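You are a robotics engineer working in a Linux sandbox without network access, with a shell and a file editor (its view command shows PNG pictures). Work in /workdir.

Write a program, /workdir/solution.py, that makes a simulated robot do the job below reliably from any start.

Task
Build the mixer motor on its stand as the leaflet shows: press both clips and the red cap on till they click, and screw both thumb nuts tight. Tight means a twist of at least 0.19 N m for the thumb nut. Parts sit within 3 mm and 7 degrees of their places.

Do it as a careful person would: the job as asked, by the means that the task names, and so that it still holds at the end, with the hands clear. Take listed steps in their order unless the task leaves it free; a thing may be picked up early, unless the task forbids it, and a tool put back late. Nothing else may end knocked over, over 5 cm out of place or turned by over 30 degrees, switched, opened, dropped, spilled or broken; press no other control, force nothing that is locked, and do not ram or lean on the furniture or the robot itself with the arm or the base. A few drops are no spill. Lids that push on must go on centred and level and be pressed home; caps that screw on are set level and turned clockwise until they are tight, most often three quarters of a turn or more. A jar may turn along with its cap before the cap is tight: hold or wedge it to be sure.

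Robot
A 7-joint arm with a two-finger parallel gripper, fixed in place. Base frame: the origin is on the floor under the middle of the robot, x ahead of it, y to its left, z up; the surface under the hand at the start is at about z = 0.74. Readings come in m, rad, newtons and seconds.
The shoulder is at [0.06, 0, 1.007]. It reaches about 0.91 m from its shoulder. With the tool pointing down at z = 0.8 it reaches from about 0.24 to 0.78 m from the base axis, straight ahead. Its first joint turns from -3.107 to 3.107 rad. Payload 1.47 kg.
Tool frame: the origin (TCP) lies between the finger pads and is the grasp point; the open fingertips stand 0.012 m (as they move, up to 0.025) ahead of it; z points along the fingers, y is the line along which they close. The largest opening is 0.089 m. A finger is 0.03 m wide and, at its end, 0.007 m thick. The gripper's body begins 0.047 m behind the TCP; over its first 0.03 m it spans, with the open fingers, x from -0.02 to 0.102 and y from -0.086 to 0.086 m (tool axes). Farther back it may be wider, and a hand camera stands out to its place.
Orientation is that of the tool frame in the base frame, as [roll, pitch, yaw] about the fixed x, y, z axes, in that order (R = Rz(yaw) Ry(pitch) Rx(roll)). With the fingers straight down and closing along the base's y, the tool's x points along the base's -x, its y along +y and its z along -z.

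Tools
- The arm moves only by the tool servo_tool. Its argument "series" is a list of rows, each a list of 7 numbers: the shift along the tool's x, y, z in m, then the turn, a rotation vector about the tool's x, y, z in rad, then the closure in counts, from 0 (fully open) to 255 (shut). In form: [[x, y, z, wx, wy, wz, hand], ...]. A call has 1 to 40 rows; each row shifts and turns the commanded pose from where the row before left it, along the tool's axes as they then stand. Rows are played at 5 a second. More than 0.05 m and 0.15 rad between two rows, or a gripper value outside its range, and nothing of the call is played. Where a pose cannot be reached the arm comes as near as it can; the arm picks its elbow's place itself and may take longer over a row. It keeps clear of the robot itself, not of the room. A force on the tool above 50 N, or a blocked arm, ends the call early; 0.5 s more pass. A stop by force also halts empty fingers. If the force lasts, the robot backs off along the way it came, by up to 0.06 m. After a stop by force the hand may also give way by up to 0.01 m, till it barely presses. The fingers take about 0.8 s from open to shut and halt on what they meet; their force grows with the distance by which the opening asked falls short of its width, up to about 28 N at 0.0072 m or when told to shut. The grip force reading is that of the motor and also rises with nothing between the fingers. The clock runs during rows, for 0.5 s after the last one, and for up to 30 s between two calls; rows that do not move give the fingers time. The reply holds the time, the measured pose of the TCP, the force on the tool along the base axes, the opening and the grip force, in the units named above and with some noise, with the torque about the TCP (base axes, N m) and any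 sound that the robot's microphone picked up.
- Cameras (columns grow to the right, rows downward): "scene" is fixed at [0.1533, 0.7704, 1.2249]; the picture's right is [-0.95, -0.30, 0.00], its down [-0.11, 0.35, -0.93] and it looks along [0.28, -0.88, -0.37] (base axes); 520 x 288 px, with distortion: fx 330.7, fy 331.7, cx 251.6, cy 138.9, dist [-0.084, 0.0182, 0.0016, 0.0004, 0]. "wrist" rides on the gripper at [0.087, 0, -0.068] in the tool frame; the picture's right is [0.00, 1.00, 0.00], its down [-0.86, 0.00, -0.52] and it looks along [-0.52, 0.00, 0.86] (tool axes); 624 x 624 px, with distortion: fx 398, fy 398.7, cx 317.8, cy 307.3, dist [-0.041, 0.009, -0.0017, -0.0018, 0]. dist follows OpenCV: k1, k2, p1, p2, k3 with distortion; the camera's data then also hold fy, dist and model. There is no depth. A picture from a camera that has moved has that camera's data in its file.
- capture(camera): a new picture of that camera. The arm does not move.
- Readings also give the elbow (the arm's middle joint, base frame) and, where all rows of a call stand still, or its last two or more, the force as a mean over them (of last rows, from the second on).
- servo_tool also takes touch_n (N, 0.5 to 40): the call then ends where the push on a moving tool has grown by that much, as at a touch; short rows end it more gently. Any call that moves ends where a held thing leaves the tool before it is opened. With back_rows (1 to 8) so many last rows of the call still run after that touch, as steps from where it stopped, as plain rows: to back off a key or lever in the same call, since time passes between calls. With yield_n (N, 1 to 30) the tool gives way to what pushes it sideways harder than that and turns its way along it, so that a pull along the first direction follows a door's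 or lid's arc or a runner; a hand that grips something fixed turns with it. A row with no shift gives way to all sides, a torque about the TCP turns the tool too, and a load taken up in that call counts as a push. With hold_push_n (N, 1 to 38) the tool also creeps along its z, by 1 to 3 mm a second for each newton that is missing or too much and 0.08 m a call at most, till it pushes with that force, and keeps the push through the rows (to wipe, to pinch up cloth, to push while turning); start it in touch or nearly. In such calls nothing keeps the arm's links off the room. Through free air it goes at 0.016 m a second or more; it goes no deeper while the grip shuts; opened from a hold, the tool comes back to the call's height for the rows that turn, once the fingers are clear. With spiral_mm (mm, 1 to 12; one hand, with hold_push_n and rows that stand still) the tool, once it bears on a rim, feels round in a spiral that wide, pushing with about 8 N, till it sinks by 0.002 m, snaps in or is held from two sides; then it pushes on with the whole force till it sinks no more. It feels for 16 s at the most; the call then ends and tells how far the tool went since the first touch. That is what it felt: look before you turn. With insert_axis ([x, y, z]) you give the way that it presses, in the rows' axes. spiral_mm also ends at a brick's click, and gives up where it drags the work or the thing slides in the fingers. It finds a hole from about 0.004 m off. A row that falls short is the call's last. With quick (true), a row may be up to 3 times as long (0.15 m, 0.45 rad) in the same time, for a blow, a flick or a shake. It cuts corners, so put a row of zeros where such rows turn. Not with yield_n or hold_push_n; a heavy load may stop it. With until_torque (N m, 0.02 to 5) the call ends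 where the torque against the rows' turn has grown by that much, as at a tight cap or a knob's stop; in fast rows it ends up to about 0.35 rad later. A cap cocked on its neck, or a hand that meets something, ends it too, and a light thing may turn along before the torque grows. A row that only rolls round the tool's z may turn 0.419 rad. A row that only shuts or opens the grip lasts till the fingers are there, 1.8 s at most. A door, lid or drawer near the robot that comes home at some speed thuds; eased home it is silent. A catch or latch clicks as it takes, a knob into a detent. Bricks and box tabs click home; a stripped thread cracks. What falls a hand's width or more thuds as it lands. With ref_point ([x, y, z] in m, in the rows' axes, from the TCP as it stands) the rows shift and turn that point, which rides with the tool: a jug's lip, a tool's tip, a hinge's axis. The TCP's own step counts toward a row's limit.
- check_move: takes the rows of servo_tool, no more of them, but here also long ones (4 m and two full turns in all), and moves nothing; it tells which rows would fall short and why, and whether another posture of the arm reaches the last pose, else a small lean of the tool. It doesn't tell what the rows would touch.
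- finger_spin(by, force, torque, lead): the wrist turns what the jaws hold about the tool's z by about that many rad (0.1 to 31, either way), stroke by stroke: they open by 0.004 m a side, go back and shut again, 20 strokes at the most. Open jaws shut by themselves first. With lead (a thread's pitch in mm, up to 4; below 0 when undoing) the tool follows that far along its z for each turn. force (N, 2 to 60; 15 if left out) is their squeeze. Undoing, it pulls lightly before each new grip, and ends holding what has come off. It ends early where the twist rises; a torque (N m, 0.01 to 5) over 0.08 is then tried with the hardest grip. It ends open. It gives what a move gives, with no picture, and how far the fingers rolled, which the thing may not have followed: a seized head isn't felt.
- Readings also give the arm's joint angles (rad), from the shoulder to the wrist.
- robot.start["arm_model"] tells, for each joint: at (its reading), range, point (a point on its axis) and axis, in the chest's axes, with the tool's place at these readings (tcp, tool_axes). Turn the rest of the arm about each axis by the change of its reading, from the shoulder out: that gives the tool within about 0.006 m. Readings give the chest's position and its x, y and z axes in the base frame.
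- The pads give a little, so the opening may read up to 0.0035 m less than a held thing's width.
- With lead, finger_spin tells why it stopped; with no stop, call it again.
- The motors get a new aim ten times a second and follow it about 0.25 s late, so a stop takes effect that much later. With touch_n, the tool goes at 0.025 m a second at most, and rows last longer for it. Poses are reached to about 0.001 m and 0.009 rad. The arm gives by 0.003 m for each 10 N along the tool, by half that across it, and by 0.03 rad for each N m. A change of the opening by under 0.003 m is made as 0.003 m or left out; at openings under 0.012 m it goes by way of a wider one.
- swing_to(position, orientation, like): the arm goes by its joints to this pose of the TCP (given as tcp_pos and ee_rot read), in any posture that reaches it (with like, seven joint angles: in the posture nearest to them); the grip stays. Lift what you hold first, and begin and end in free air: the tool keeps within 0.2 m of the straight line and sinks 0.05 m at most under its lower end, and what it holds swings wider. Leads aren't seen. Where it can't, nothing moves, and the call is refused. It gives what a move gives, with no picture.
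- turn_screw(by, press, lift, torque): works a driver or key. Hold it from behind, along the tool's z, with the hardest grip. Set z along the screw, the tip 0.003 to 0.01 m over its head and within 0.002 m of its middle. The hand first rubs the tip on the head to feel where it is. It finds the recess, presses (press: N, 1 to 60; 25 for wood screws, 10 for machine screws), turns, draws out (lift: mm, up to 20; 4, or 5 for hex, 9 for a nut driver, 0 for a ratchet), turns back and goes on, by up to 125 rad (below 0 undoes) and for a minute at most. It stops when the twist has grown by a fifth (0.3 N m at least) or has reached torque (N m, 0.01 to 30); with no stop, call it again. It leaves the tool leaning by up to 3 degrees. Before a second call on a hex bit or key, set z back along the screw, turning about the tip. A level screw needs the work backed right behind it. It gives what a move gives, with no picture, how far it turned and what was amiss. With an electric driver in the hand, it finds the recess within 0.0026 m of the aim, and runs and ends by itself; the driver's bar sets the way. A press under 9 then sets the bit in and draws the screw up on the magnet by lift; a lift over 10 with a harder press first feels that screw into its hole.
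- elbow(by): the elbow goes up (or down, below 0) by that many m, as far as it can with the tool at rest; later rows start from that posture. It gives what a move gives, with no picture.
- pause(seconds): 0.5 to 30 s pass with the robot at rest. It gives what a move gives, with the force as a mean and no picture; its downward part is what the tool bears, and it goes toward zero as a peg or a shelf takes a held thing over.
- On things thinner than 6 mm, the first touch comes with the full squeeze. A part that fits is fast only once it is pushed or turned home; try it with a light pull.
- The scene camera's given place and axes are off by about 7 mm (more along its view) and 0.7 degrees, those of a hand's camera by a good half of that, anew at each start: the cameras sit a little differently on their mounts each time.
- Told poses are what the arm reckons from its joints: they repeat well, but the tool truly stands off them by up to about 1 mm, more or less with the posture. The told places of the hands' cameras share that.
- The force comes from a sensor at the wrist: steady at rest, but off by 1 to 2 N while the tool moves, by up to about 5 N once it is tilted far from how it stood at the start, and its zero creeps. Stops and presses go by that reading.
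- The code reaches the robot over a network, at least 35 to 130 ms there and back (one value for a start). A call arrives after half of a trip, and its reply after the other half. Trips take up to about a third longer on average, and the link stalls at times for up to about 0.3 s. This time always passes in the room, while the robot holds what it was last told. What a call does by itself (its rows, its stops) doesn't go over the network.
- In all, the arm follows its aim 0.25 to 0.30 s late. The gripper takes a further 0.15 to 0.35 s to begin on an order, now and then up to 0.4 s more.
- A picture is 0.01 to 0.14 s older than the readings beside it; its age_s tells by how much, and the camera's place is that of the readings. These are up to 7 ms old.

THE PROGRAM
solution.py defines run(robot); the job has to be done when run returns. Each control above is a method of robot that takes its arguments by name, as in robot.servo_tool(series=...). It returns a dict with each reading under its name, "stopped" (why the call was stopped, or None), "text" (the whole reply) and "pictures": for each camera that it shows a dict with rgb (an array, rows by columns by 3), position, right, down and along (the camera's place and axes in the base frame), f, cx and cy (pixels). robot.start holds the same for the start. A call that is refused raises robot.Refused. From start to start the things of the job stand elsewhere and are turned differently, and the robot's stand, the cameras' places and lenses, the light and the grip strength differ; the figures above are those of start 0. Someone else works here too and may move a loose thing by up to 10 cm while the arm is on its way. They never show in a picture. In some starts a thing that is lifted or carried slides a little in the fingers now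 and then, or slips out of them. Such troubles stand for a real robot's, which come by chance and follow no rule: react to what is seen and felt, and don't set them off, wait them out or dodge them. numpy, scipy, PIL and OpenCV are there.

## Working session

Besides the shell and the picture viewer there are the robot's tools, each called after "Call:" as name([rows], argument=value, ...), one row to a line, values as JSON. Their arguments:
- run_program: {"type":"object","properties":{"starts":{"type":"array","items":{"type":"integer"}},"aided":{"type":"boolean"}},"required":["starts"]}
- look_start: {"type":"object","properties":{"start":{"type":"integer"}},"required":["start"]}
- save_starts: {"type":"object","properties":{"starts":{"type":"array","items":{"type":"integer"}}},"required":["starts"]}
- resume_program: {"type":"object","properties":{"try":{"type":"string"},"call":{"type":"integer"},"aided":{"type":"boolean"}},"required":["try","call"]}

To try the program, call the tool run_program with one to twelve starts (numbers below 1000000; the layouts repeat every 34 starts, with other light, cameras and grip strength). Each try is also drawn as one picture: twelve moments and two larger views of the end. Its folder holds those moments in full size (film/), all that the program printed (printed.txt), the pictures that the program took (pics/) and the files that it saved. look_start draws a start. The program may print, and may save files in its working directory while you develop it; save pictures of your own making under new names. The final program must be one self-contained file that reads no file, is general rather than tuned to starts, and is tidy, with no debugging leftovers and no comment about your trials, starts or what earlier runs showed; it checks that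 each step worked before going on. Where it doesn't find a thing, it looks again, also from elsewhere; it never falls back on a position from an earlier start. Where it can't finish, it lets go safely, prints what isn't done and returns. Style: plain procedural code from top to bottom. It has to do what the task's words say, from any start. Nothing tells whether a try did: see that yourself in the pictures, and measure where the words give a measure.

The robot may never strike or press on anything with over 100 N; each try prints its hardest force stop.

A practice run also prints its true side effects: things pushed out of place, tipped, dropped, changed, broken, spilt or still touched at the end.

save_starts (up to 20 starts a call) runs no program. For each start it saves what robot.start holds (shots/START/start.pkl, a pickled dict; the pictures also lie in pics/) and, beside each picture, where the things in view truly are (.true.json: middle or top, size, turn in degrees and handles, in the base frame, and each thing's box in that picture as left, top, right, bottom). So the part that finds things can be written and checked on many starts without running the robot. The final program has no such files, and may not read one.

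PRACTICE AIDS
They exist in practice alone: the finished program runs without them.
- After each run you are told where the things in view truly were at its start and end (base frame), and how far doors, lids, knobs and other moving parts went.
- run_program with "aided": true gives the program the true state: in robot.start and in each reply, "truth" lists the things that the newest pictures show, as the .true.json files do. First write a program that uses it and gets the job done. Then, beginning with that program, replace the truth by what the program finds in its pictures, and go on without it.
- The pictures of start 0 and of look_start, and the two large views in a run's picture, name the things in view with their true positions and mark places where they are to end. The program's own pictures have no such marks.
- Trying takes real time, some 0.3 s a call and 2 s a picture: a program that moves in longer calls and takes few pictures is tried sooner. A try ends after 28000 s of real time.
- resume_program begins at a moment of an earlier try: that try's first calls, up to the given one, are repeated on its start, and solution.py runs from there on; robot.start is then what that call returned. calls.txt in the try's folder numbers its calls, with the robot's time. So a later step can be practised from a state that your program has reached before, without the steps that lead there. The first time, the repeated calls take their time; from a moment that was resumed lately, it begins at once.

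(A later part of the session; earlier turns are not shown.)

```bash
cd /workdir && cat src/40_arm.py src/50_look.py
```

```text
# ---------------------------------------------------------------- the arm's kinematics

def forward(job, joints):
    """The tool's pose on the bench, the Jacobian, and a point and the direction of each joint's axis."""
    arm, T = job.arm, job.from_base @ job.arm.chest
    points, axes = np.zeros((7, 3)), np.zeros((7, 3))
    for i in range(7):
        points[i], axes[i] = T[:3, :3] @ arm.points[i] + T[:3, 3], T[:3, :3] @ arm.axes[i]
        R = cv2.Rodrigues(arm.axes[i] * (joints[i] - arm.at[i]))[0]
        T = T @ frame(arm.points[i] - R @ arm.points[i], R)
    T = T @ arm.tool
    return T, np.vstack([np.cross(axes, T[:3, 3] - points).T, 250 * axes.T]), points, axes


def posture(job, T, near=None):
    """Joint angles with the elbow up that put the tool at T, or None if it is out of comfortable reach.

    With near, they are those that the arm comes to from that posture. The elbow swings aside to spare the last joint.
    """
    based = inverse(job.from_base) @ T
    out = based[:3, 3] - 245 * based[:3, 2] - job.arm.chest[:3, 3] - job.arm.points[1]
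    if np.linalg.norm(out) > 735:
        return None
    upright = turn_onto(based[:3, 2], -Z) @ based[:3, :3]
    roll = (heading(out) - heading(upright[:, 0]) + 180) % 360 - 180
    joints = np.array([np.radians(heading(out)), 0.3, 0, 1.9, 0, 0.9, np.radians(roll)] if near is None else near)
    low, high = job.arm.limits.T + [[0.12], [-0.12]]
    low[3], high[3] = 0.5, 2.9
    for _ in range(30):
        now, J, _, _ = forward(job, joints)
        error = np.r_[T[:3, 3] - now[:3, 3], 250 * cv2.Rodrigues(T[:3, :3] @ now[:3, :3].T)[0][:, 0]]
        if np.linalg.norm(error) < 0.5:
            if near is None and abs(joints[6]) > 2.8:
                return posture(job, T, joints + np.sign(joints[6]) * np.array([0.7, 0, -0.8, 0, 0.6, 0, -0.4]))
            return joints if abs(joints[6]) < 2.95 else None
        J[:, 2] = 0
        step = np.linalg.solve(J.T @ J + 100 * np.eye(7), J.T @ error)
        joints = joints + step * min(1, 0.5 / np.abs(step).max())
        if near is None and abs(joints[4]) > 1.75:
            joints[4:] = joints[4] - np.sign(joints[4]) * np.pi, -joints[5], joints[6] + np.pi
        joints[:6] = np.clip(joints, low, high)[:6]
        joints[6] = (joints[6] + np.pi) % (2 * np.pi) - np.pi if near is None else joints[6]
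    return None


def shoulder_place(job):
    return apply(job.from_base @ job.arm.chest, job.arm.points[1])


def shoulder_way(job, point):
    """The level direction from the shoulder to a point."""
    return unit((point - shoulder_place(job)) * (1, 1, 0))


def forearm_points(job, joints):
    """Middles of the balls, FOREARM in radius, that enclose the wrist and the forearm."""
    T, _, points, axes = forward(job, joints)
    wrist, flange = points[5], apply(T, (0, 0, -215))
    return np.array([flange, (flange + wrist) / 2, wrist + 25 * axes[5], wrist - 25 * axes[5]]
                    + [wrist - length * axes[4] for length in (50, 100, 170, 250)])


# ---------------------------------------------------------------- the map of what stands on the bench

MAP_LOW, MAP_SIZE = np.array([-700.0, -420.0]), (1400, 760)
FOREARM = 56


@functools.lru_cache(None)
def outer_points(solids, step):
    return skin_points(solids, step)


@functools.lru_cache(None)
def hand_points(opening):
    """Points on the fingers, and on the rest of the hand."""
    pads = skin_points(fingers(opening), 2.5)
    return pads.astype(np.float32), np.vstack([skin_points(linkage(opening), 5), outer_points(tuple(BODY), 6)]).astype(np.float32)


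def add_to_map(heights, solids, T):
    P = apply(T, outer_points(tuple(solids), 1.0))
    at = np.rint(P[:, :2] - MAP_LOW).astype(int).clip(0, np.array(MAP_SIZE) - 1)
    np.maximum.at(heights, (at[:, 0], at[:, 1]), P[:, 2].astype(np.float32))


def fixture_map(job):
    """Heights, in cells of 1 mm, of the stand, the board, the leaflet, the wall and the next benches."""
    heights = np.zeros(MAP_SIZE, np.float32)
    face = [box(-210, 210, -5, 300, -1, 0), box(-210, 210, 299, 300, -65, 0)]
    for solids, T in ((STAND.solids, np.eye(4)), (BOARD.solids, job.board), (face, job.leaflet)):
        add_to_map(heights, solids, T)
    heights = cv2.morphologyEx(heights, cv2.MORPH_CLOSE, np.ones((3, 3)))
    x, y = MAP_LOW[0] + np.arange(MAP_SIZE[0]), MAP_LOW[1] + np.arange(MAP_SIZE[1])
    heights[np.ix_(np.abs(x) > MAT_HIGH[0] + 70, y > MAT_LOW[1])] = 90
    heights[np.ix_(np.abs(x) > MAT_HIGH[0] + 70, y > 90)] = 280
    heights[:, y > MAT_HIGH[1]] = 2000
    return heights


def widened(heights, by):
    """The map with everything grown sideways."""
    if by > 12:
        coarse = widened(cv2.dilate(heights, np.ones((5, 5)))[2::5, 2::5], round(by / 5))
        return np.repeat(np.repeat(coarse, 5, 0), 5, 1)
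    return cv2.dilate(heights, cv2.getStructuringElement(cv2.MORPH_ELLIPSE, (2 * by + 1, 2 * by + 1)))


def obstacles(job, without=(), extra=(), over=None):
    """A map of everything but the given parts, or another map with more on it.

    Called with a margin, the result gives the heights grown sideways by that.
    """
    heights = (over(0) if over else job.floor).copy()
    loose = [p for p in job.parts if not over and p.pose is not None and not any(p is q for q in without)]
    for solids, T in [(p.kind.model.solids, p.pose) for p in loose] + list(extra):
        add_to_map(heights, solids, T)
    return functools.lru_cache(None)(functools.partial(widened, heights))


def height_over(heights, points):
    """The least height of the points over the map (along the last axis but one)."""
    i = (points[..., 0] - (MAP_LOW[0] - 0.5)).astype(np.int32).clip(0, MAP_SIZE[0] - 1)
    j = (points[..., 1] - (MAP_LOW[1] - 0.5)).astype(np.int32).clip(0, MAP_SIZE[1] - 1)
    return (points[..., 2] - heights[i, j]).min(-1)


def arm_room(job, ground, joints):
    return height_over(ground(FOREARM), forearm_points(job, joints)) - FOREARM


# ---------------------------------------------------------------- moving

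def say(job, *words):  #dev
    print(f"[{getattr(job.robot, 'n', 0)} {job.time:.0f}s]", *[np.round(w, 2) if isinstance(w, (float, np.ndarray)) else w for w in words], flush=True)  #dev


def give_up(why):
    """Breaks off the present attempt."""
    raise RuntimeError(why)


def note(job, reply):
    job.reply = reply
    if "tcp_pos" in reply:
        R = Rotation.from_euler("xyz", reply["ee_rot"]).as_matrix()
        job.tool = job.from_base @ frame(np.array(reply["tcp_pos"]) * 1000, R)
        job.opening = reply["grip_width"] * 1000
        job.time = reply["time_s"]  #dev
        job.joints = np.array(reply["joint angles"])
        job.clicked |= any(word in str(reply.get("heard")) for word in ("snap", "click"))
        if job.held and (abs(job.opening - job.width) > 2.5 or "left the tool" in str(reply["stopped"])):
            job.aim = job.tool
            give_up(f"the {job.held.kind.name} has slipped")
    return reply


def counts_for(opening):
    return int(np.clip(round(255 - opening * 2.85), 0, 255))


def rows_to(job, start, goal, stride):
    turn = rotvec(start[:3, :3].T @ goal[:3, :3])
    shift = goal[:3, 3] - start[:3, 3]
    n = int(max(np.linalg.norm(shift) / stride, np.linalg.norm(turn) / 0.14)) + 1
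    return [[*((start[:3, :3] @ cv2.Rodrigues(turn * i / n)[0]).T @ shift / n / 1000).tolist(),
             *(turn / n).tolist(), job.closure] for i in range(n)]


def glide(job, *goals, stride=45.0, settle=0, **options):
    """Moves the tool through the goals on straight lines. Tells whether it got there without a stop."""
    rows = [row for start, goal in zip((job.aim,) + goals, goals) for row in rows_to(job, start, goal, stride)]
    rows += [[0.0] * 6 + [job.closure]] * settle
    for first in range(0, len(rows), 40):
        if note(job, job.robot.servo_tool(series=rows[first:first + 40], **options))["stopped"]:
            line = unit(goals[-1][:3, 3] - job.aim[:3, 3])
            on_line = shifted(job.aim, line * (line @ (job.tool[:3, 3] - job.aim[:3, 3])))
            near = np.linalg.norm(on_line[:3, 3] - job.tool[:3, 3]) < 2 and angle_of(inverse(on_line) @ job.tool) < 1
            job.aim = on_line if near else job.tool
            return False
    job.aim = goals[-1]
    return True


def set_fingers(job, opening):
    job.closure = counts_for(opening)
    note(job, job.robot.servo_tool(series=[[0.0] * 6 + [job.closure]]))


def bumped(job):
    """Breaks off after a stop that was not expected, and notes where to look."""
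    job.lost_at.append(job.tool[:3, 3] * (1, 1, 0))
    give_up(f"a move was stopped: {job.reply['stopped']}")


def astray(job, by):
    return np.linalg.norm(job.tool[:3, 3] - job.aim[:3, 3]) > by or angle_of(inverse(job.aim) @ job.tool) > 1.5


def swing(job, T, joints):
    based = inverse(job.from_base) @ T
    try:
        reply = job.robot.swing_to(position=(based[:3, 3] / 1000).tolist(), like=joints.tolist(),
                                   orientation=Rotation.from_matrix(based[:3, :3]).as_euler("xyz").tolist())
    except job.robot.Refused:
        way = np.linspace(job.joints, joints, 3 + int(np.abs(joints - job.joints).max() * 5))[1:-1]
        return move_to(job, *[forward(job, q)[0] for q in way], T)
    job.aim = job.tool if note(job, reply)["stopped"] else T
    if reply["stopped"]:
        bumped(job)


def load_points(job):
    """Points on the hand and on what it holds, in the tool's axes."""
    points = [p[::3] for opening in (job.opening, (255 - job.closure) / 2.85) for p in hand_points(round(opening))]
    if job.held:
        points.append(apply(job.in_hand, outer_points(tuple(job.held.kind.model.solids), 4)))
    return np.vstack(points)


def line_room(heights, points, start, end):
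    """The least height of the points over the map as the tool goes straight from one pose to another near it."""
    return height_over(heights, np.linspace(apply(start, points), apply(end, points), 18)).min()


def raised(job, T, joints, z, ground, points):
    """T lifted to the height z, and drawn toward the shoulder as far as it takes to stay in reach."""
    inward = -shoulder_way(job, T[:3, 3])
    for pull in (0, 10, 20, 35, 55, 80, 120, -20, -50):
        high = shifted(T, max(z - T[2, 3], 0) * Z + pull * inward)
        there = posture(job, high, joints)
        if there is not None and (not pull or line_room(ground(3), points, T, high) > 2):
            return high, there
    return None, None


def move_to(job, *goals, **options):
    """Glides through free air."""
    if not glide(job, *goals, **options):
        bumped(job)
    if astray(job, 1.2):
        glide(job, job.aim, settle=1)
    if astray(job, 1.7):
        say(job, "resync", job.tool[:3, 3] - job.aim[:3, 3], angle_of(inverse(job.aim) @ job.tool))  #dev
        job.aim = job.tool


def clear_height(job, T, points):
    """The height from which on the tool, turned as at T, passes over any loose part."""
    tallest = max([p.kind.top for p in job.parts if not p.fitted and p is not job.held] + [40])
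    return tallest + 15 - (points @ T[2, :3]).min()


def descend(job, goal, points):
    """Goes straight to a pose, gently for as far as a part that someone has moved might be in the way."""
    share = (job.aim[2, 3] + 5 - clear_height(job, goal, points)) / max(job.aim[2, 3] - goal[2, 3], 1)
    if share >= 1:
        return move_to(job, goal)
    if share > 0.2:
        move_to(job, shifted(job.aim, share * (goal[:3, 3] - job.aim[:3, 3])))
    move_to(job, goal, touch_n=8)


def swing_ends(job, goal, last, ground, points):
    """Poses over the tool and over the goal, as low as may be, between which the arm can swing with room to spare."""
    over = [clear_height(job, T, points) for T in (job.aim, goal)]
    spares = [(45, 55)] * int(np.abs(last - job.joints)[4:6].max() > 0.7) + [(22, 25), (10, 12)]
    for least, (beside, below), z in itertools.product((over, (0, 0)), spares, range(0, 480, 20)):
        high, joints = raised(job, goal, last, max(z, least[1]), ground, points)
        start, first = raised(job, job.aim, job.joints, max(z, least[0]), ground, points)
        if start is None and job.aim[2, 3] > z:
            start, first = job.aim, job.joints
        if high is not None and start is not None:
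            way = np.linspace(first, joints, 6 + int(np.abs(joints - first).max() * 14))
            if all(height_over(ground(beside), apply(forward(job, q)[0], points)) > below and arm_room(job, ground, q) > 5 for q in way):
                return start, high, joints
    give_up("no free way for the arm")


def travel(job, goal):
    """Brings the tool to a pose in free air: up, across by the joints, and down."""
    ground, points = obstacles(job, [job.held]), load_points(job)
    if angle_of(inverse(job.aim) @ goal) < 9 and np.linalg.norm(goal[:3, 3] - job.aim[:3, 3]) < 170:
        start, high = (shifted(T, (max(job.aim[2, 3], goal[2, 3]) - T[2, 3]) * Z) for T in (job.aim, goal))
        if all(posture(job, T, job.joints) is not None for T in (start, high, goal)):
            if line_room(ground(10), points, job.aim, goal) > 10:
                return descend(job, goal, points)
            if line_room(ground(6), points, start, high) > 6:
                move_to(job, start, high)
                return descend(job, goal, points)
    last = posture(job, goal)
    if last is None:
        give_up("a pose is out of reach")
    start, high, joints = swing_ends(job, goal, last, ground, points)
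    if np.linalg.norm(start[:3, 3] - job.aim[:3, 3]) > 0.1:
        move_to(job, start)
    swing(job, high, joints)
    if np.linalg.norm(goal[:3, 3] - high[:3, 3]) > 0.1:
        descend(job, goal, points)
# ---------------------------------------------------------------- looking at the bench

def place_view(job, view):
    """Sets the camera's pose on the bench, and where the hand hides the view."""
    view.pose = job.from_base @ view.told @ job.mount_error
    view.tool = job.from_base @ view.told @ inverse(job.mount)
    view.blockers = view.hand = [(fingers(view.opening - 0.6) + linkage(view.opening) + BODY[:1], view.tool)]
    return view


def look(job):
    view = make_view(job.robot.capture(camera="wrist")["pictures"]["wrist"])
    view.opening = job.opening
    job.mounts.append(inverse(job.tool) @ job.from_base @ view.told)
    if not job.calibrated:
        job.mount = frame(np.mean(job.mounts, 0)[:3, 3], Rotation.from_matrix(np.array(job.mounts)[:, :3, :3]).mean().as_matrix())
    place_view(job, view)
    job.robot.keep(view)  #dev
    return view


def view_pose(job, target, distance, facing, lean):
    """The tool's pose that has the target in the middle of the picture.

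    The camera stands off the tool toward the heading `facing`; lean swings the fingers that way.
    """
    R = rot(Z, facing + 180) @ rot(Y, lean) @ DOWN
    return frame(target - R @ (job.mount[:3, 3] + distance * job.mount[:3, 2]), R)


def look_from(job, poses):
    """Takes a picture from the first of these poses that is free and in reach. Gives it in a list, or none."""
    ground, points = obstacles(job, [job.held]), load_points(job)
    for T in poses:
        joints = posture(job, T)
        if joints is not None and arm_room(job, ground, joints) > 10 and height_over(ground(10), apply(T, points)) > 20:
            travel(job, T)
            return [look(job)]
    return []


def look_at(job, target, distance, turns=(0,), leans=(31,)):
    outward = heading(shoulder_way(job, target))
    return look_from(job, (view_pose(job, target, distance + farther, outward + turn, lean)
                           for farther, lean, turn in itertools.product((0, 40, 90), leans, turns)))


def rebase(job, T, views):
    """Makes the pose T the origin of the bench axes."""
    back = inverse(T)
    job.from_base, job.aim, job.tool = back @ job.from_base, back @ job.aim, back @ job.tool
    for view in views:
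        place_view(job, view)


def locate_stand(job):
    """Looks down on the bench from high up, ever farther to the sides, till the stand is found."""
    shoulder = shoulder_place(job) * (1, 1, 0)
    ahead = heading(job.tool[:3, 3] - shoulder)
    glide(job, shifted(job.aim, max(390 - job.aim[2, 3], 0) * Z))
    for height, aside in itertools.product((500, 440), (0, -40, 40, -80, 80)):
        T = view_pose(job, shoulder + 500 * rot(Z, ahead + aside) @ X, height, ahead + aside, 31)
        swing(job, T, posture(job, T))
        view = look(job)
        stand, match = find_stand(view, shoulder)
        if match > 0.45:
            rebase(job, stand, [view])
            return view
    give_up("the stand was not found")


def pad_edges(job, views):
    """Where the tip and the far edge of each open pad show: their middles on the hand, pixels and normals."""
    y, z = views[0].opening / 2 + 0.4, tip_ahead(views[0].opening)
    camera = Record(**{**vars(views[0]), "pose": job.mount @ job.mount_error})
    tone, steps, found = np.mean([view.tone for view in views], (0, 3)), np.arange(-14, 14, 0.25), []
    for k, (a, b) in itertools.product(SIDES, [((10, y, z - 1.8), (-10, y, z - 1.8)), ((-14.9, y, z - 6), (-14.9, y, z - 30))]):
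        P = np.linspace(a, b, 13) * (1, k, 1)
        pixels, normals = edge_pixels(camera, np.eye(4), P, k * unit(P[0] - P[1]))
        profile = sample(tone, pixels[:, None] + normals[:, None] * steps[:, None]).mean(0)
        found.append((P[6], pixels[6] + normals[6] * steps[2 + np.argmax(profile[4:] - profile[:-4])], normals[6]))
    return camera, *map(np.array, zip(*found))


def calibrate(job, views, with_pads):
    """Finds how the wrist camera truly sits, together with the stand's place, from views of the stand."""
    seen, marks = [], STAND.points[::12]
    for view in views:
        if in_picture(view, project(view, (0, 0, 20)), 60):
            T = sweep(STAND, [frame(R=rot(Z, yaw)) for yaw in (-2, 0, 2)], [view], 4 if with_pads else 12, 1.0)[0][1]
            T, match = fit(STAND, T, [view], (5, 5, 4, 1, 1, 2), (4, 3, 2, 2))
            if match > 0.4:
                seen.append((view, project(view, apply(T, marks))))
    if len(seen) < 3:
        give_up("too few good views of the stand")
    camera, pads, pixels, normals = pad_edges(job, views)

    def misses(x):
        error, stand = nudged(np.eye(4), x[:6]), nudged(np.eye(4), np.r_[x[6:9], 0, 0, x[9]])
        camera.pose = job.mount @ error
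        out = [x[:6] / (4, 4, 4, 0.5, 0.5, 0.5), [x[10]]]
        out += [((project(camera, pads) - pixels) * normals).sum(1) * with_pads] * 40
        for view, wanted in seen:
            view.pose = job.from_base @ view.told @ error
            out.append((project(view, apply(stand, marks * (1 + x[10] / 100))) - wanted).ravel())
        return np.concatenate(out)

    x = least_squares(misses, np.zeros(11), loss="soft_l1", f_scale=0.4).x
    job.mount_error, job.calibrated = nudged(np.eye(4), x[:6]), True
    rebase(job, nudged(np.eye(4), np.r_[x[6:9], 0, 0, x[9]]), views)


def stand_views(job):
    return [view for turns, lean in (((0,), 0), ((115, 95), 5), ((-115, -95), 5))
            for view in look_at(job, 50 * Z, 250, turns, (lean, 15))]


def bench_views(job):
    """Pictures from above that cover the mat."""
    spots = [(-290, -130), (-300, 100), (-60, 0), (280, 90), (280, -130), (0, -150)]
    return [view for x, y in spots for view in look_at(job, np.array([x, y, 0.0]), 300, (0,), (22, 10, 35, 0, 45))]


def begin(robot):
    model = robot.start["arm_model"]
    chest = frame(np.array(robot.start["chest position"]) * 1000)
    arm = Record(chest=chest, at=np.array(model["at"]), limits=np.array(model["range"]),
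                 points=np.array(model["point"]) * 1000, axes=unit(np.array(model["axis"])),
                 tool=frame(np.array(model["tcp"]) * 1000,
                            Rotation.from_matrix(np.array(model["tool_axes"]).T).as_matrix()))
    job = Record(robot=robot, arm=arm, from_base=frame(-MAT_HEIGHT * Z), closure=0, held=None, parts=[], lost_at=[], keep_clear=[],
                 clicked=False, board=BOARD_NEAR, leaflet=LEAFLET_NEAR, mount_error=np.eye(4), calibrated=False)
    note(job, robot.start)
    job.aim = job.tool
    job.mount = inverse(job.tool) @ job.from_base @ make_view(robot.start["pictures"]["wrist"]).told
    job.mounts = [job.mount]
    job.floor = fixture_map(job)
    return job


def views_round(job, place, distance):
    """Two pictures of a place from different sides."""
    return [view for turns in ((25, 0, 60), (-70, -40, 100)) for view in look_at(job, place, distance, turns, (15, 25, 0, 40))]


def all_found(job):
    return all(part.pose is not None for part in job.parts)


def find_all(job, views, least):
    """Finds the parts that the views show clearly, then takes a closer look at what is in doubt."""
    doubtful = find_parts(job, views, SURE)
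    if doubtful:
        for place in doubtful[:6]:
            views += views_round(job, place, 190)
        find_parts(job, views, least)


def find_fixtures(job, views):
    job.board = find_fixture(BOARD, job.board, views, 25)
    job.leaflet = find_fixture(LEAFLET_FOOT, job.leaflet, views, 75)
    job.floor = fixture_map(job)


def search(job, kind):
    """Looks for lost parts: where one was lost, then all over the bench, then closer and from other sides."""
    set_fingers(job, 90)
    near = [view for place in job.lost_at for view in views_round(job, place, 260)]
    job.lost_at = []
    if near:
        forget_moved(job, near)
        find_all(job, near, SURE)
    if all_found(job) and not any(p.kind is kind and p.doubts > 1 for p in loose_parts(job)) or not near and not missing(job, kind):
        return
    views = bench_views(job)
    find_fixtures(job, views)
    forget_moved(job, views)
    find_all(job, views, SURE - 0.06)
    for turns, spots in (((70, 40, 0), itertools.product((-340, -170, 0, 170, 340), (-130, 30))),
                         ((-70, -40, 0), [(-320, 200), (-230, 220), (-250, -50), (-80, 30), (80, 30), (250, -50), (270, 220), (350, 200)])):
        if missing(job, kind):
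            views += [view for x, y in spots for view in look_at(job, np.array([x, y, 0.0]), 230, turns, (15, 30, 0, 45))]
            find_all(job, views, LIKELY)


def missing(job, kind):
    """Tells whether no loose part of a kind has a known place."""
    return not any(p.kind is kind and not p.fitted and p.pose is not None for p in job.parts)


def survey(job):
    """Finds the stand, the board, the leaflet and the parts. Tells that it got through."""
    views = [locate_stand(job)] + stand_views(job)
    bench = bench_views(job)
    views += bench
    for with_pads in (False, True):
        calibrate(job, views, with_pads)
    job.mat = mat_colour(bench)
    find_fixtures(job, views)
    job.parts = [Record(kind=kind, pose=None, fitted=False, doubts=0, moves=0, sure=0.0, failed=[])
                 for kind in KINDS for _ in range(kind.count)]
    find_all(job, views, SURE - 0.06)
    return True
```

```bash
cd /workdir && cat src/60_plan.py src/80_main.py
```

```text
# ---------------------------------------------------------------- planning how to take a part and set it down

LEANS = (0, 10, -10, 20, -20, 25, -25, 30, -30, 35, -35, 40, -40, 45, 50, 55, 60)
# Where the middle of a grip may lie on the pad, counted from the middle of the fingertip.
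PAD_PLACES = np.array([(x, 0, -depth) for x in np.arange(-15, 15.1, 1.5)
                       for depth in (-11, -9, -7, -5.5, *np.arange(-4, 7, 0.7), 8, 10, 13, 16)], np.float32)
OFF_AXIS = (PAD_PLACES[:, 0] != 0) | (PAD_PLACES[:, 2] < -4.5)
FACE_PLACES = np.array(list(itertools.product(np.linspace(-1, 1, 7), np.linspace(-1, 1, 15))))
SIDEWAYS = np.arange(-22, 23, 2.0)
TIP_ROOM = 0.6
EASY, HARD = 19, 30
MARGIN_COSTS = np.array([2.5, 1.5, 1.5])


def squared(kind, T):
    """The same pose, with a round part spun so that its y axis is level."""
    tilt = between(Z, T[:3, 2])
    if not kind.round:
        return T
    if 2 < tilt < 178:
        return frame(T[:3, 3], rot(Z, heading(T[:3, 2])) @ rot(Y, tilt))
    R = rot(Y, 180 * (tilt > 90))
    return frame(T[:3, 3], turn_onto(R[:, 2], T[:3, 2]) @ R)


def site(job, part, T, fall=0.0, ground=None, steady=True):
    """A place where a part lies or is to lie. fall is how far above it the part may be let go."""
    bare = ground or obstacles(job, [part])
    return Record(pose=squared(part.kind, T), fall=fall, steady=steady, seat=None, rooms={}, postures={}, picks=None,
                  bare=bare, full=obstacles(job, extra=[(part.kind.model.solids, T)], over=bare))


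def lean_of(R):
    return between(R[:3, 2], -Z)


def hand_room(where, T, width, gap, offsets):
    """For the tool at T plus each offset: its height over all that is below it, and the same with three wider margins."""
    level = unit(np.cross(T[:3, 1], Z))
    shifts = (SIDEWAYS[:, None, None] * level).astype(np.float32)

    def near(points):
        P = apply(T, points).astype(np.float32)
        return P[height_over(where.full(35), P[:, None]) < 30]

    def least(P, ground):
        heights = height_over(ground, P + shifts) if len(P) else np.full(len(shifts), 30.0)
        return np.interp(offsets @ level, SIDEWAYS, heights) + offsets[..., 2]

    shut, opened, rest = map(near, (hand_points(round(width))[0], *hand_points(round(width + 2 * gap))))
    room = np.min([least(shut, where.bare(1)) - TIP_ROOM, least(opened, where.full(1)) - TIP_ROOM,
                   least(rest, where.full(3)) - 3], 0)
    return room, np.array([least(opened[::2], where.bare(2)), least(opened[::2], where.bare(4)), least(rest[::2], where.bare(8)) - 8])


def room_at(where, R, centre, width, gap):
    """The TCP and the hand's room for each place on the pad that a grip's middle may take."""
    key = (R * 200).round().astype(int).tobytes(), centre.round().astype(int).tobytes(), width, gap
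    if key not in where.rooms:
        T, offsets = frame(centre - tip_ahead(width) * R[:, 2], R), -PAD_PLACES @ R.T
        where.rooms[key] = T[:3, 3] + offsets, *hand_room(where, T, width, gap, offsets)
    return where.rooms[key]


def posture_cost(job, where, T):
    """What speaks against the arm's posture at T: infinite unless it can work there and straight above."""
    key = (T[:3, :3] * 200).round().astype(int).tobytes(), (T[:3, 3] / 15).round().astype(int).tobytes()
    if key not in where.postures:
        joints = posture(job, T)
        good = (joints is not None and arm_room(job, where.full, joints) > 0
                and posture(job, shifted(T, 70 * Z), joints) is not None)
        where.postures[key] = 5 * abs(joints[2]) + 8 * max(0.3 - abs(joints[5]), 0) if good else np.inf
    return where.postures[key]


def rough_grips(kind, T):
    """Grips right across a small part at T in any direction; they serve to fetch it out of a corner."""
    up, skin, found = T[2, :3], kind.skin - kind.middle, []
    for angle in range(0, 180, 15) if kind.radius < 20 else ():
        axes = turn_onto(Z, up) @ rot(Z, angle)
        low, high = (skin @ axes).min(0), (skin @ axes).max(0)
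        width, beside, height = (high - low).round(1).tolist()
        centre = kind.middle + axes @ (low + high) / 2 + (height / 2 - 2.5) * up
        found.append(grip(centre, axes[:, 0], width, (beside / 7, 0), 8 + width / 10, up, True))
    return found


def pinches(kind, T, failed=()):
    """The ways to set the hand to a part at T with the line of closing level: the plainest first, such that failed last."""
    found = []
    for grip_ in kind.grips + rough_grips(kind, T):
        lines = [grip_.across, -grip_.across] if grip_.across is not None else [rot(Z, a) @ X for a in range(0, 360, 15)]
        for line in lines:
            y = T[:3, :3] @ line
            if abs(y[2]) < 0.2:
                z = unit(y * y[2] - Z)
                sag = 0.25 * np.linalg.norm(T[:2, :3] @ (grip_.centre - kind.middle)) * (kind is ARMATURE)
                found += [Record(grip=grip_, line=line, R=np.c_[np.cross(y, z), y, z] @ rot(Y, lean), costs=None,
                                 cost=grip_.cost + (lean / 22) ** 2 + 8 * abs(y[2]) + sag) for lean in LEANS]
    for pinch, pick in itertools.product(found, failed):
        pinch.cost += 7 * (angle_of(pick[:3, :3].T @ pinch.R) < 12)
    return sorted(found, key=lambda pinch: pinch.cost)


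def pinch_costs(job, kind, start, pinch):
    """For each place on the pad, what speaks against taking the part so: infinite where it can't be done."""
    if pinch.costs is None:
        grip_, T = pinch.grip, start.pose
        to_tool, centre = pinch.R.T @ T[:3, :3], apply(T, grip_.centre)
        costs, pinch.gaps = np.full(len(PAD_PLACES), np.inf), np.zeros(len(PAD_PLACES))
        for gap, extra in [(6, 0), (3, 1.5)] + [(11, 1)] * int(grip_.width == 59 and tilt_of(kind, T) > 45):
            pinch.origins, pinch.room, ample = room_at(start, pinch.R, centre, grip_.width, gap)
            now = np.where(pinch.room > 0, extra + MARGIN_COSTS @ (ample < 0), np.inf)
            pinch.gaps[now < costs] = gap
            costs = np.minimum(costs, now)
        places = PAD_PLACES[costs < np.inf]
        spans = np.array([np.cross(grip_.up, pinch.line), grip_.up]) * np.array(grip_.reach)[:, None]
        face = FACE_PLACES @ spans @ to_tool.T + places[:, None]
        inward = np.minimum(14.5 - np.abs(face[..., 0]), -1.5 - face[..., 2])
        bite = inward.min(1) if grip_.rough else inward.max(1)
        held_at = np.sum(face * (inward > 0)[..., None], 1) / np.maximum(np.sum(inward > 0, 1), 1)[:, None]
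        lever = np.linalg.norm(np.cross(held_at - places - (kind.middle - grip_.centre) @ to_tool.T, to_tool[:, 2]), axis=1)
        skin = (kind.skin - grip_.centre) @ to_tool.T
        skin = skin[np.abs(skin[:, 1]) > grip_.width / 2 + 1.2]
        good = bite > 1.4
        if len(skin):
            skin = skin[::len(skin) // 300 + 1] + (places[good] + tip_ahead(grip_.width) * Z)[:, None]
            good[good] = distance_to(fingers(grip_.width), skin).min(1) > 1.5
        costs[costs < np.inf] += np.where(good, 12 / np.clip(bite, 1, 12) + 0.04 * np.abs(places[:, 0]) + 0.01 * lever, np.inf)
        if costs.min() < np.inf:
            costs += posture_cost(job, start, frame(pinch.origins[costs.argmin()], pinch.R))
        pinch.costs = costs
    return pinch.costs


def alike_poses(kind, T):
    """All poses in which a part counts as being at T."""
    spins = [frame(R=rot(Z, a)) for a in range(0, 360, 15)] if kind.round else [np.eye(4)]
    return [T @ S @ spin for S in kind.same for spin in spins]


def best_move(job, kind, start, goal, limit=HARD):
    """The best way to take a part at one site and set it down at another, or None."""
    start.picks = start.picks or pinches(kind, start.pose)
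    ends, best = np.array(alike_poses(kind, goal.pose)), None
    screwed, level = kind is NUT and goal.seat is not None, ends[:, 2, :3] @ start.pose[2, :3] > 0.7
    for pinch in start.picks:
        if pinch.cost + 1 > limit:
            break
        if pinch.grip.rough and goal.seat:
            continue
        turn = angle_of(job.aim[:3, :3].T @ pinch.R) / 150
        turned = ends[:, :3, :3] @ start.pose[:3, :3].T @ pinch.R
        leans = np.degrees(np.arccos(np.clip(-turned[:, 2, 2], -1, 1)))
        plain = pinch.cost + turn + (leans / 22) ** 2 + (3 - np.einsum("nij,ij->n", turned, pinch.R)) / 6
        for i in np.argsort(plain):
            if leans[i] > (1 if screwed else 66) or abs(turned[i, 2, 1]) > 0.3 or plain[i] + 1 > limit or pinch.grip.rough and not level[i]:
                continue
            if plain[i] + pinch_costs(job, kind, start, pinch).min() > limit:
                break
            origins, room, ample = room_at(goal, turned[i], apply(ends[i], pinch.grip.centre), pinch.grip.width, 3)
            lift = np.maximum(-room, 0)
            costs = plain[i] + pinch.costs + 5 * lift / (goal.fall + 2) + MARGIN_COSTS @ (ample + lift < 0)
            costs[(lift > goal.fall) | screwed & OFF_AXIS] = np.inf
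            j = costs.argmin()
            if costs[j] < limit:
                costs[j] += posture_cost(job, goal, frame(origins[j] + lift[j] * Z, turned[i]))
            if costs[j] < limit:
                limit = costs[j]
                best = Record(cost=costs[j], taking=pinch.cost + pinch.costs[j], start=start, goal=goal, end=ends[i],
                              grip=pinch.grip, gap=pinch.gaps[j], pick=frame(pinch.origins[j], pinch.R),
                              lift=lift[j], place=frame(origins[j] + lift[j] * Z, turned[i]))
    return best


def free_spots(job, part, ground, count=4):
    """Level places with room round them, within easy reach and away from the stand and the bench's edges."""
    x, y = np.meshgrid(np.arange(MAT_LOW[0] + 50, MAT_HIGH[0] - 50, 8), np.arange(MAT_LOW[1] + 45, 120, 8))
    i, j = (x - MAP_LOW[0]).astype(int), (y - MAP_LOW[1]).astype(int)
    level, reach, ground = job.floor[i, j], int(part.kind.radius + 8), obstacles(job, extra=job.keep_clear, over=ground)
    flat = (ground(reach)[i, j] < level + 0.5) & (-widened(-job.floor, reach)[i, j] > level - 0.5) & (level < 13)
    shoulder = shoulder_place(job)
    worth = np.minimum(np.minimum(y - MAT_LOW[1], MAT_HIGH[0] - np.abs(x)), 160) / 20 - 3 * (np.hypot(x, y) < 140)
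    worth -= np.abs(np.hypot(x - shoulder[0], y - shoulder[1]) - 500) / 100 + 0.5 * (level > 1)
    for margin, height in ((reach + 15, 10), (reach + 35, 10), (80, 20), (120, 40), (170, 60)):
        worth += ground(margin)[i, j] < height
    spots = []
    for place in np.dstack([x, y, level])[flat][np.argsort(-worth[flat])]:
        if len(spots) < count and all(np.linalg.norm(place - other) > 70 for other in spots):
            spots.append(place)
    return spots


def tilt_of(kind, T):
    """How far a part at T is from standing as it does in the motor."""
    return min(between((T @ S)[:3, 2], Z) for S in kind.same)


def rest_sites(job, part, T, spots, ground, upright_only=False):
    """Places to set a part down on the way, those that leave it nearest to upright first."""
    kind = part.kind
    rests = [(turn_onto(up, Z), steady) for ups, steady in ((kind.rests, True), (kind.poised, False)) for up in ups]
    for R, steady in sorted(rests, key=lambda rest: round(tilt_of(kind, frame(R=rest[0]))))[kind is ARMATURE:1 if upright_only else None]:
        if tilt_of(kind, frame(R=R)) < tilt_of(kind, T) + (30 if steady else -60):
            yaws = (0,) if kind.round and abs(R[2, 2]) > 0.99 else (0, 90, 180, 270, 45, 135, 225, 315)
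            for spot in spots:
                poses = []
                for yaw in yaws:
                    pose = laid(job, kind, rot(Z, heading(shoulder_way(job, spot)) + yaw) @ R, spot)
                    if all(difference(kind, pose, other)[1] > 5 for other in poses):
                        poses.append(pose)
                        yield site(job, part, pose, 5.0, ground, steady)


def seat_site(job, part, seat, ground):
    goal = site(job, part, seat.pose, seat.fall, ground)
    goal.seat = seat
    return goal


def leads_on(job, part, rest, goal, spots):
    """Tells whether a part can be brought from a resting place to the goal, or at least be stood up."""
    return best_move(job, part.kind, rest, goal, EASY) or tilt_of(part.kind, rest.pose) > 5 and any(
        best_move(job, part.kind, rest, later) for later in rest_sites(job, part, rest.pose, spots, rest.bare, True))


def next_move(job, part, seat, ground=None):
    """Straight to the seat if that is easy; else, or with no seat, to a resting place from which the way is open."""
    kind, ground = part.kind, ground or obstacles(job, [part])
    start = site(job, part, part.pose, ground=ground)
    start.picks = pinches(kind, start.pose, part.failed)
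    goal = seat and seat_site(job, part, seat, ground)
    best = goal and best_move(job, kind, start, goal)
    if best and best.cost < EASY:
        return best
    spots, fallback = free_spots(job, part, ground), None
    for rest in rest_sites(job, part, part.pose, spots, ground):
        if best and best.cost < EASY or all(p.costs is not None and p.costs.min() == np.inf for p in start.picks):
            break
        if best and not best.goal.seat and tilt_of(kind, rest.pose) > tilt_of(kind, best.end) + 5:
            break
        move = best_move(job, kind, start, rest, best.cost - 1 if best else HARD)
        if move and (not goal or not rest.steady or leads_on(job, part, rest, goal, spots[:2])):
            best = move
        elif move and not fallback and tilt_of(kind, rest.pose) < tilt_of(kind, part.pose) - 30:
            fallback = move
    return best or fallback


def loose_parts(job, near=np.zeros(3)):
    """The parts that lie at known places and are still to be fitted, the nearest first."""
    parts = [part for part in job.parts if not part.fitted and part.pose is not None]
    return sorted(parts, key=lambda part: np.linalg.norm((middle_of(part.kind, part.pose) - near)[:2]))


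def move_ahead(job, part):
    """A move out of the way for a part that the growing motor would make hard to take, or None."""
    last = max(i for i, seat in enumerate(SEATS) if seat.kind is part.kind)
    done = [p for p in job.parts if p is part or all(seat.kind is not p.kind for seat in SEATS[last + 1:])]
    ground = obstacles(job, done, [(seat.kind.model.solids, seat.pose) for seat in SEATS[:last]])
    later = next_move(job, part, SEATS[last], ground)
    if later and later.taking < 5:
        return None
    now = next_move(job, part, None)
    if now and (not later or now.taking < later.taking - 2):
        return now


def in_the_way(job, part, seat):
    """The loose parts that hinder the move which an empty bench would allow. Keeps the room for that move clear."""
    move = next_move(job, part, seat, obstacles(job, loose_parts(job)))
    if not move:
        return []
    opening = round(move.grip.width + 12)
    job.keep_clear = [(fingers(opening) + linkage(opening) + BODY, T) for T in (move.pick, move.place)]
    hand = np.vstack([apply(T, np.vstack(hand_points(opening))) for T in (move.pick, move.place)])
    return [other for other in loose_parts(job) if other is not part and other.moves < 3 and np.any(
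        (np.linalg.norm((hand - middle_of(other.kind, other.pose))[:, :2], axis=1) < min(other.kind.radius, 45) + 6)
        & (hand[:, 2] < apply(other.pose, other.kind.skin)[:, 2].max() + 6))]


def choose_move(job, seat):
    """The next part to be moved, and how: one for the seat, or else one that is in the way of such."""
    wanted = sorted((part for part in loose_parts(job) if part.kind is seat.kind), key=lambda part: part.doubts // 2)
    for part in wanted:
        move = next_move(job, part, seat)
        if move:
            return part, move
    for part in wanted:
        for other in in_the_way(job, part, seat):
            move = next_move(job, other, None)
            if move:
                other.moves += 1
                return other, move
    job.patience -= 3
    lose(job, wanted[0], f"no way was found to take the {seat.kind.name}")


# ---------------------------------------------------------------- the job

def rise(job):
    """Lifts the hand straight up, clear of the motor and the loose parts."""
    depth = -height_over(obstacles(job, [job.held])(8), apply(job.aim, load_points(job)))
    glide(job, shifted(job.aim, np.clip(depth + 30, 0, 170) * Z), stride=20)


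def recover(job):
    """After a mishap: puts back what is still in the fingers, notes where to look, and lifts the hand clear."""
    part, job.held = job.held, None
    note(job, job.robot.pause(seconds=1))
    job.aim = job.tool
    if part:
        place = job.tool[:3, 3] * (1, 1, 0)
        if job.opening > 2:
            job.held, job.width, place = part, job.opening, middle_of(part.kind, part.pose)
            rise(job)
            travel(job, shifted(job.taken_at, 45 * Z))
            lower(job, job.taken_at)
            job.held = None
            set_fingers(job, job.opening + 7)
            glide(job, shifted(job.aim, 45 * Z), stride=20)
        else:
            part.failed = []
        job.lost_at.append(place)
        part.pose = None
    rise(job)


def attempt(job, step, *arguments):
    """Runs a step; after a mishap in it, brings the hand back to a safe state."""
    for action in [functools.partial(step, job, *arguments)] + [functools.partial(recover, job)] * 3:
        try:
            return action()
        except (RuntimeError, job.robot.Refused) as why:
            print(f"Trying again: {why}.")


def shift_part(job, part, move):
    say(job, "PLAN", part.kind.name, move.cost, "w", move.grip.width, "lean", round(lean_of(move.pick)), round(lean_of(move.place)), "lift", move.lift, "seat" if move.goal.seat else move.end[:3, 3])  #dev
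    pick = approach(job, part, move)
    if pick is not None:
        take(job, part, move, pick)
        put(job, part, move)


def clear_stand(job, seat):
    """Moves one part away that the growing motor would hem in. Tells when there is none left."""
    if job.lost_at:
        search(job, seat.kind)
    for part in loose_parts(job):
        if not part.moves and part.kind is not seat.kind and np.linalg.norm(middle_of(part.kind, part.pose)[:2]) < 170:
            move = part.kind is not ARMATURE and move_ahead(job, part)
            if move:
                return shift_part(job, part, move)
            part.moves = 1
    return True


def work_on(job, seat):
    """Takes the next step toward filling a seat."""
    if job.lost_at or missing(job, seat.kind):
        search(job, seat.kind)
    if missing(job, seat.kind):
        job.patience -= 5
        give_up(f"the {seat.kind.name} was not found")
    shift_part(job, *choose_move(job, seat))


def fitted_count(job):
    return sum(part.fitted for part in job.parts)


def build(job):
    for number, seat in enumerate(SEATS):
        if fitted_count(job) == number: job.robot.checkpoint(job, number)  #dev
        if number < 2:
            any(attempt(job, clear_stand, seat) for _ in range(12))
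        job.keep_clear, job.patience = [], 16
        while fitted_count(job) == number and job.patience > 0:
            job.patience -= 1
            attempt(job, work_on, seat)
        if fitted_count(job) == number:
            break


def stand_back(job):
    """Takes the open hand up and away from the work."""
    if job.held:
        recover(job)
    rise(job)
    set_fingers(job, 90)
    look_at(job, np.array([0, -60, 60.0]), 330, leans=(22, 10, 35))


def run(robot):
    job = begin(robot)
    if any(attempt(job, survey) for _ in range(2)):
        build(job)
    attempt(job, stand_back)
    left = [seat.kind.name for seat in SEATS[fitted_count(job):]]
    print("Not done: " + ", ".join(left) if left else "The motor is built.")
```

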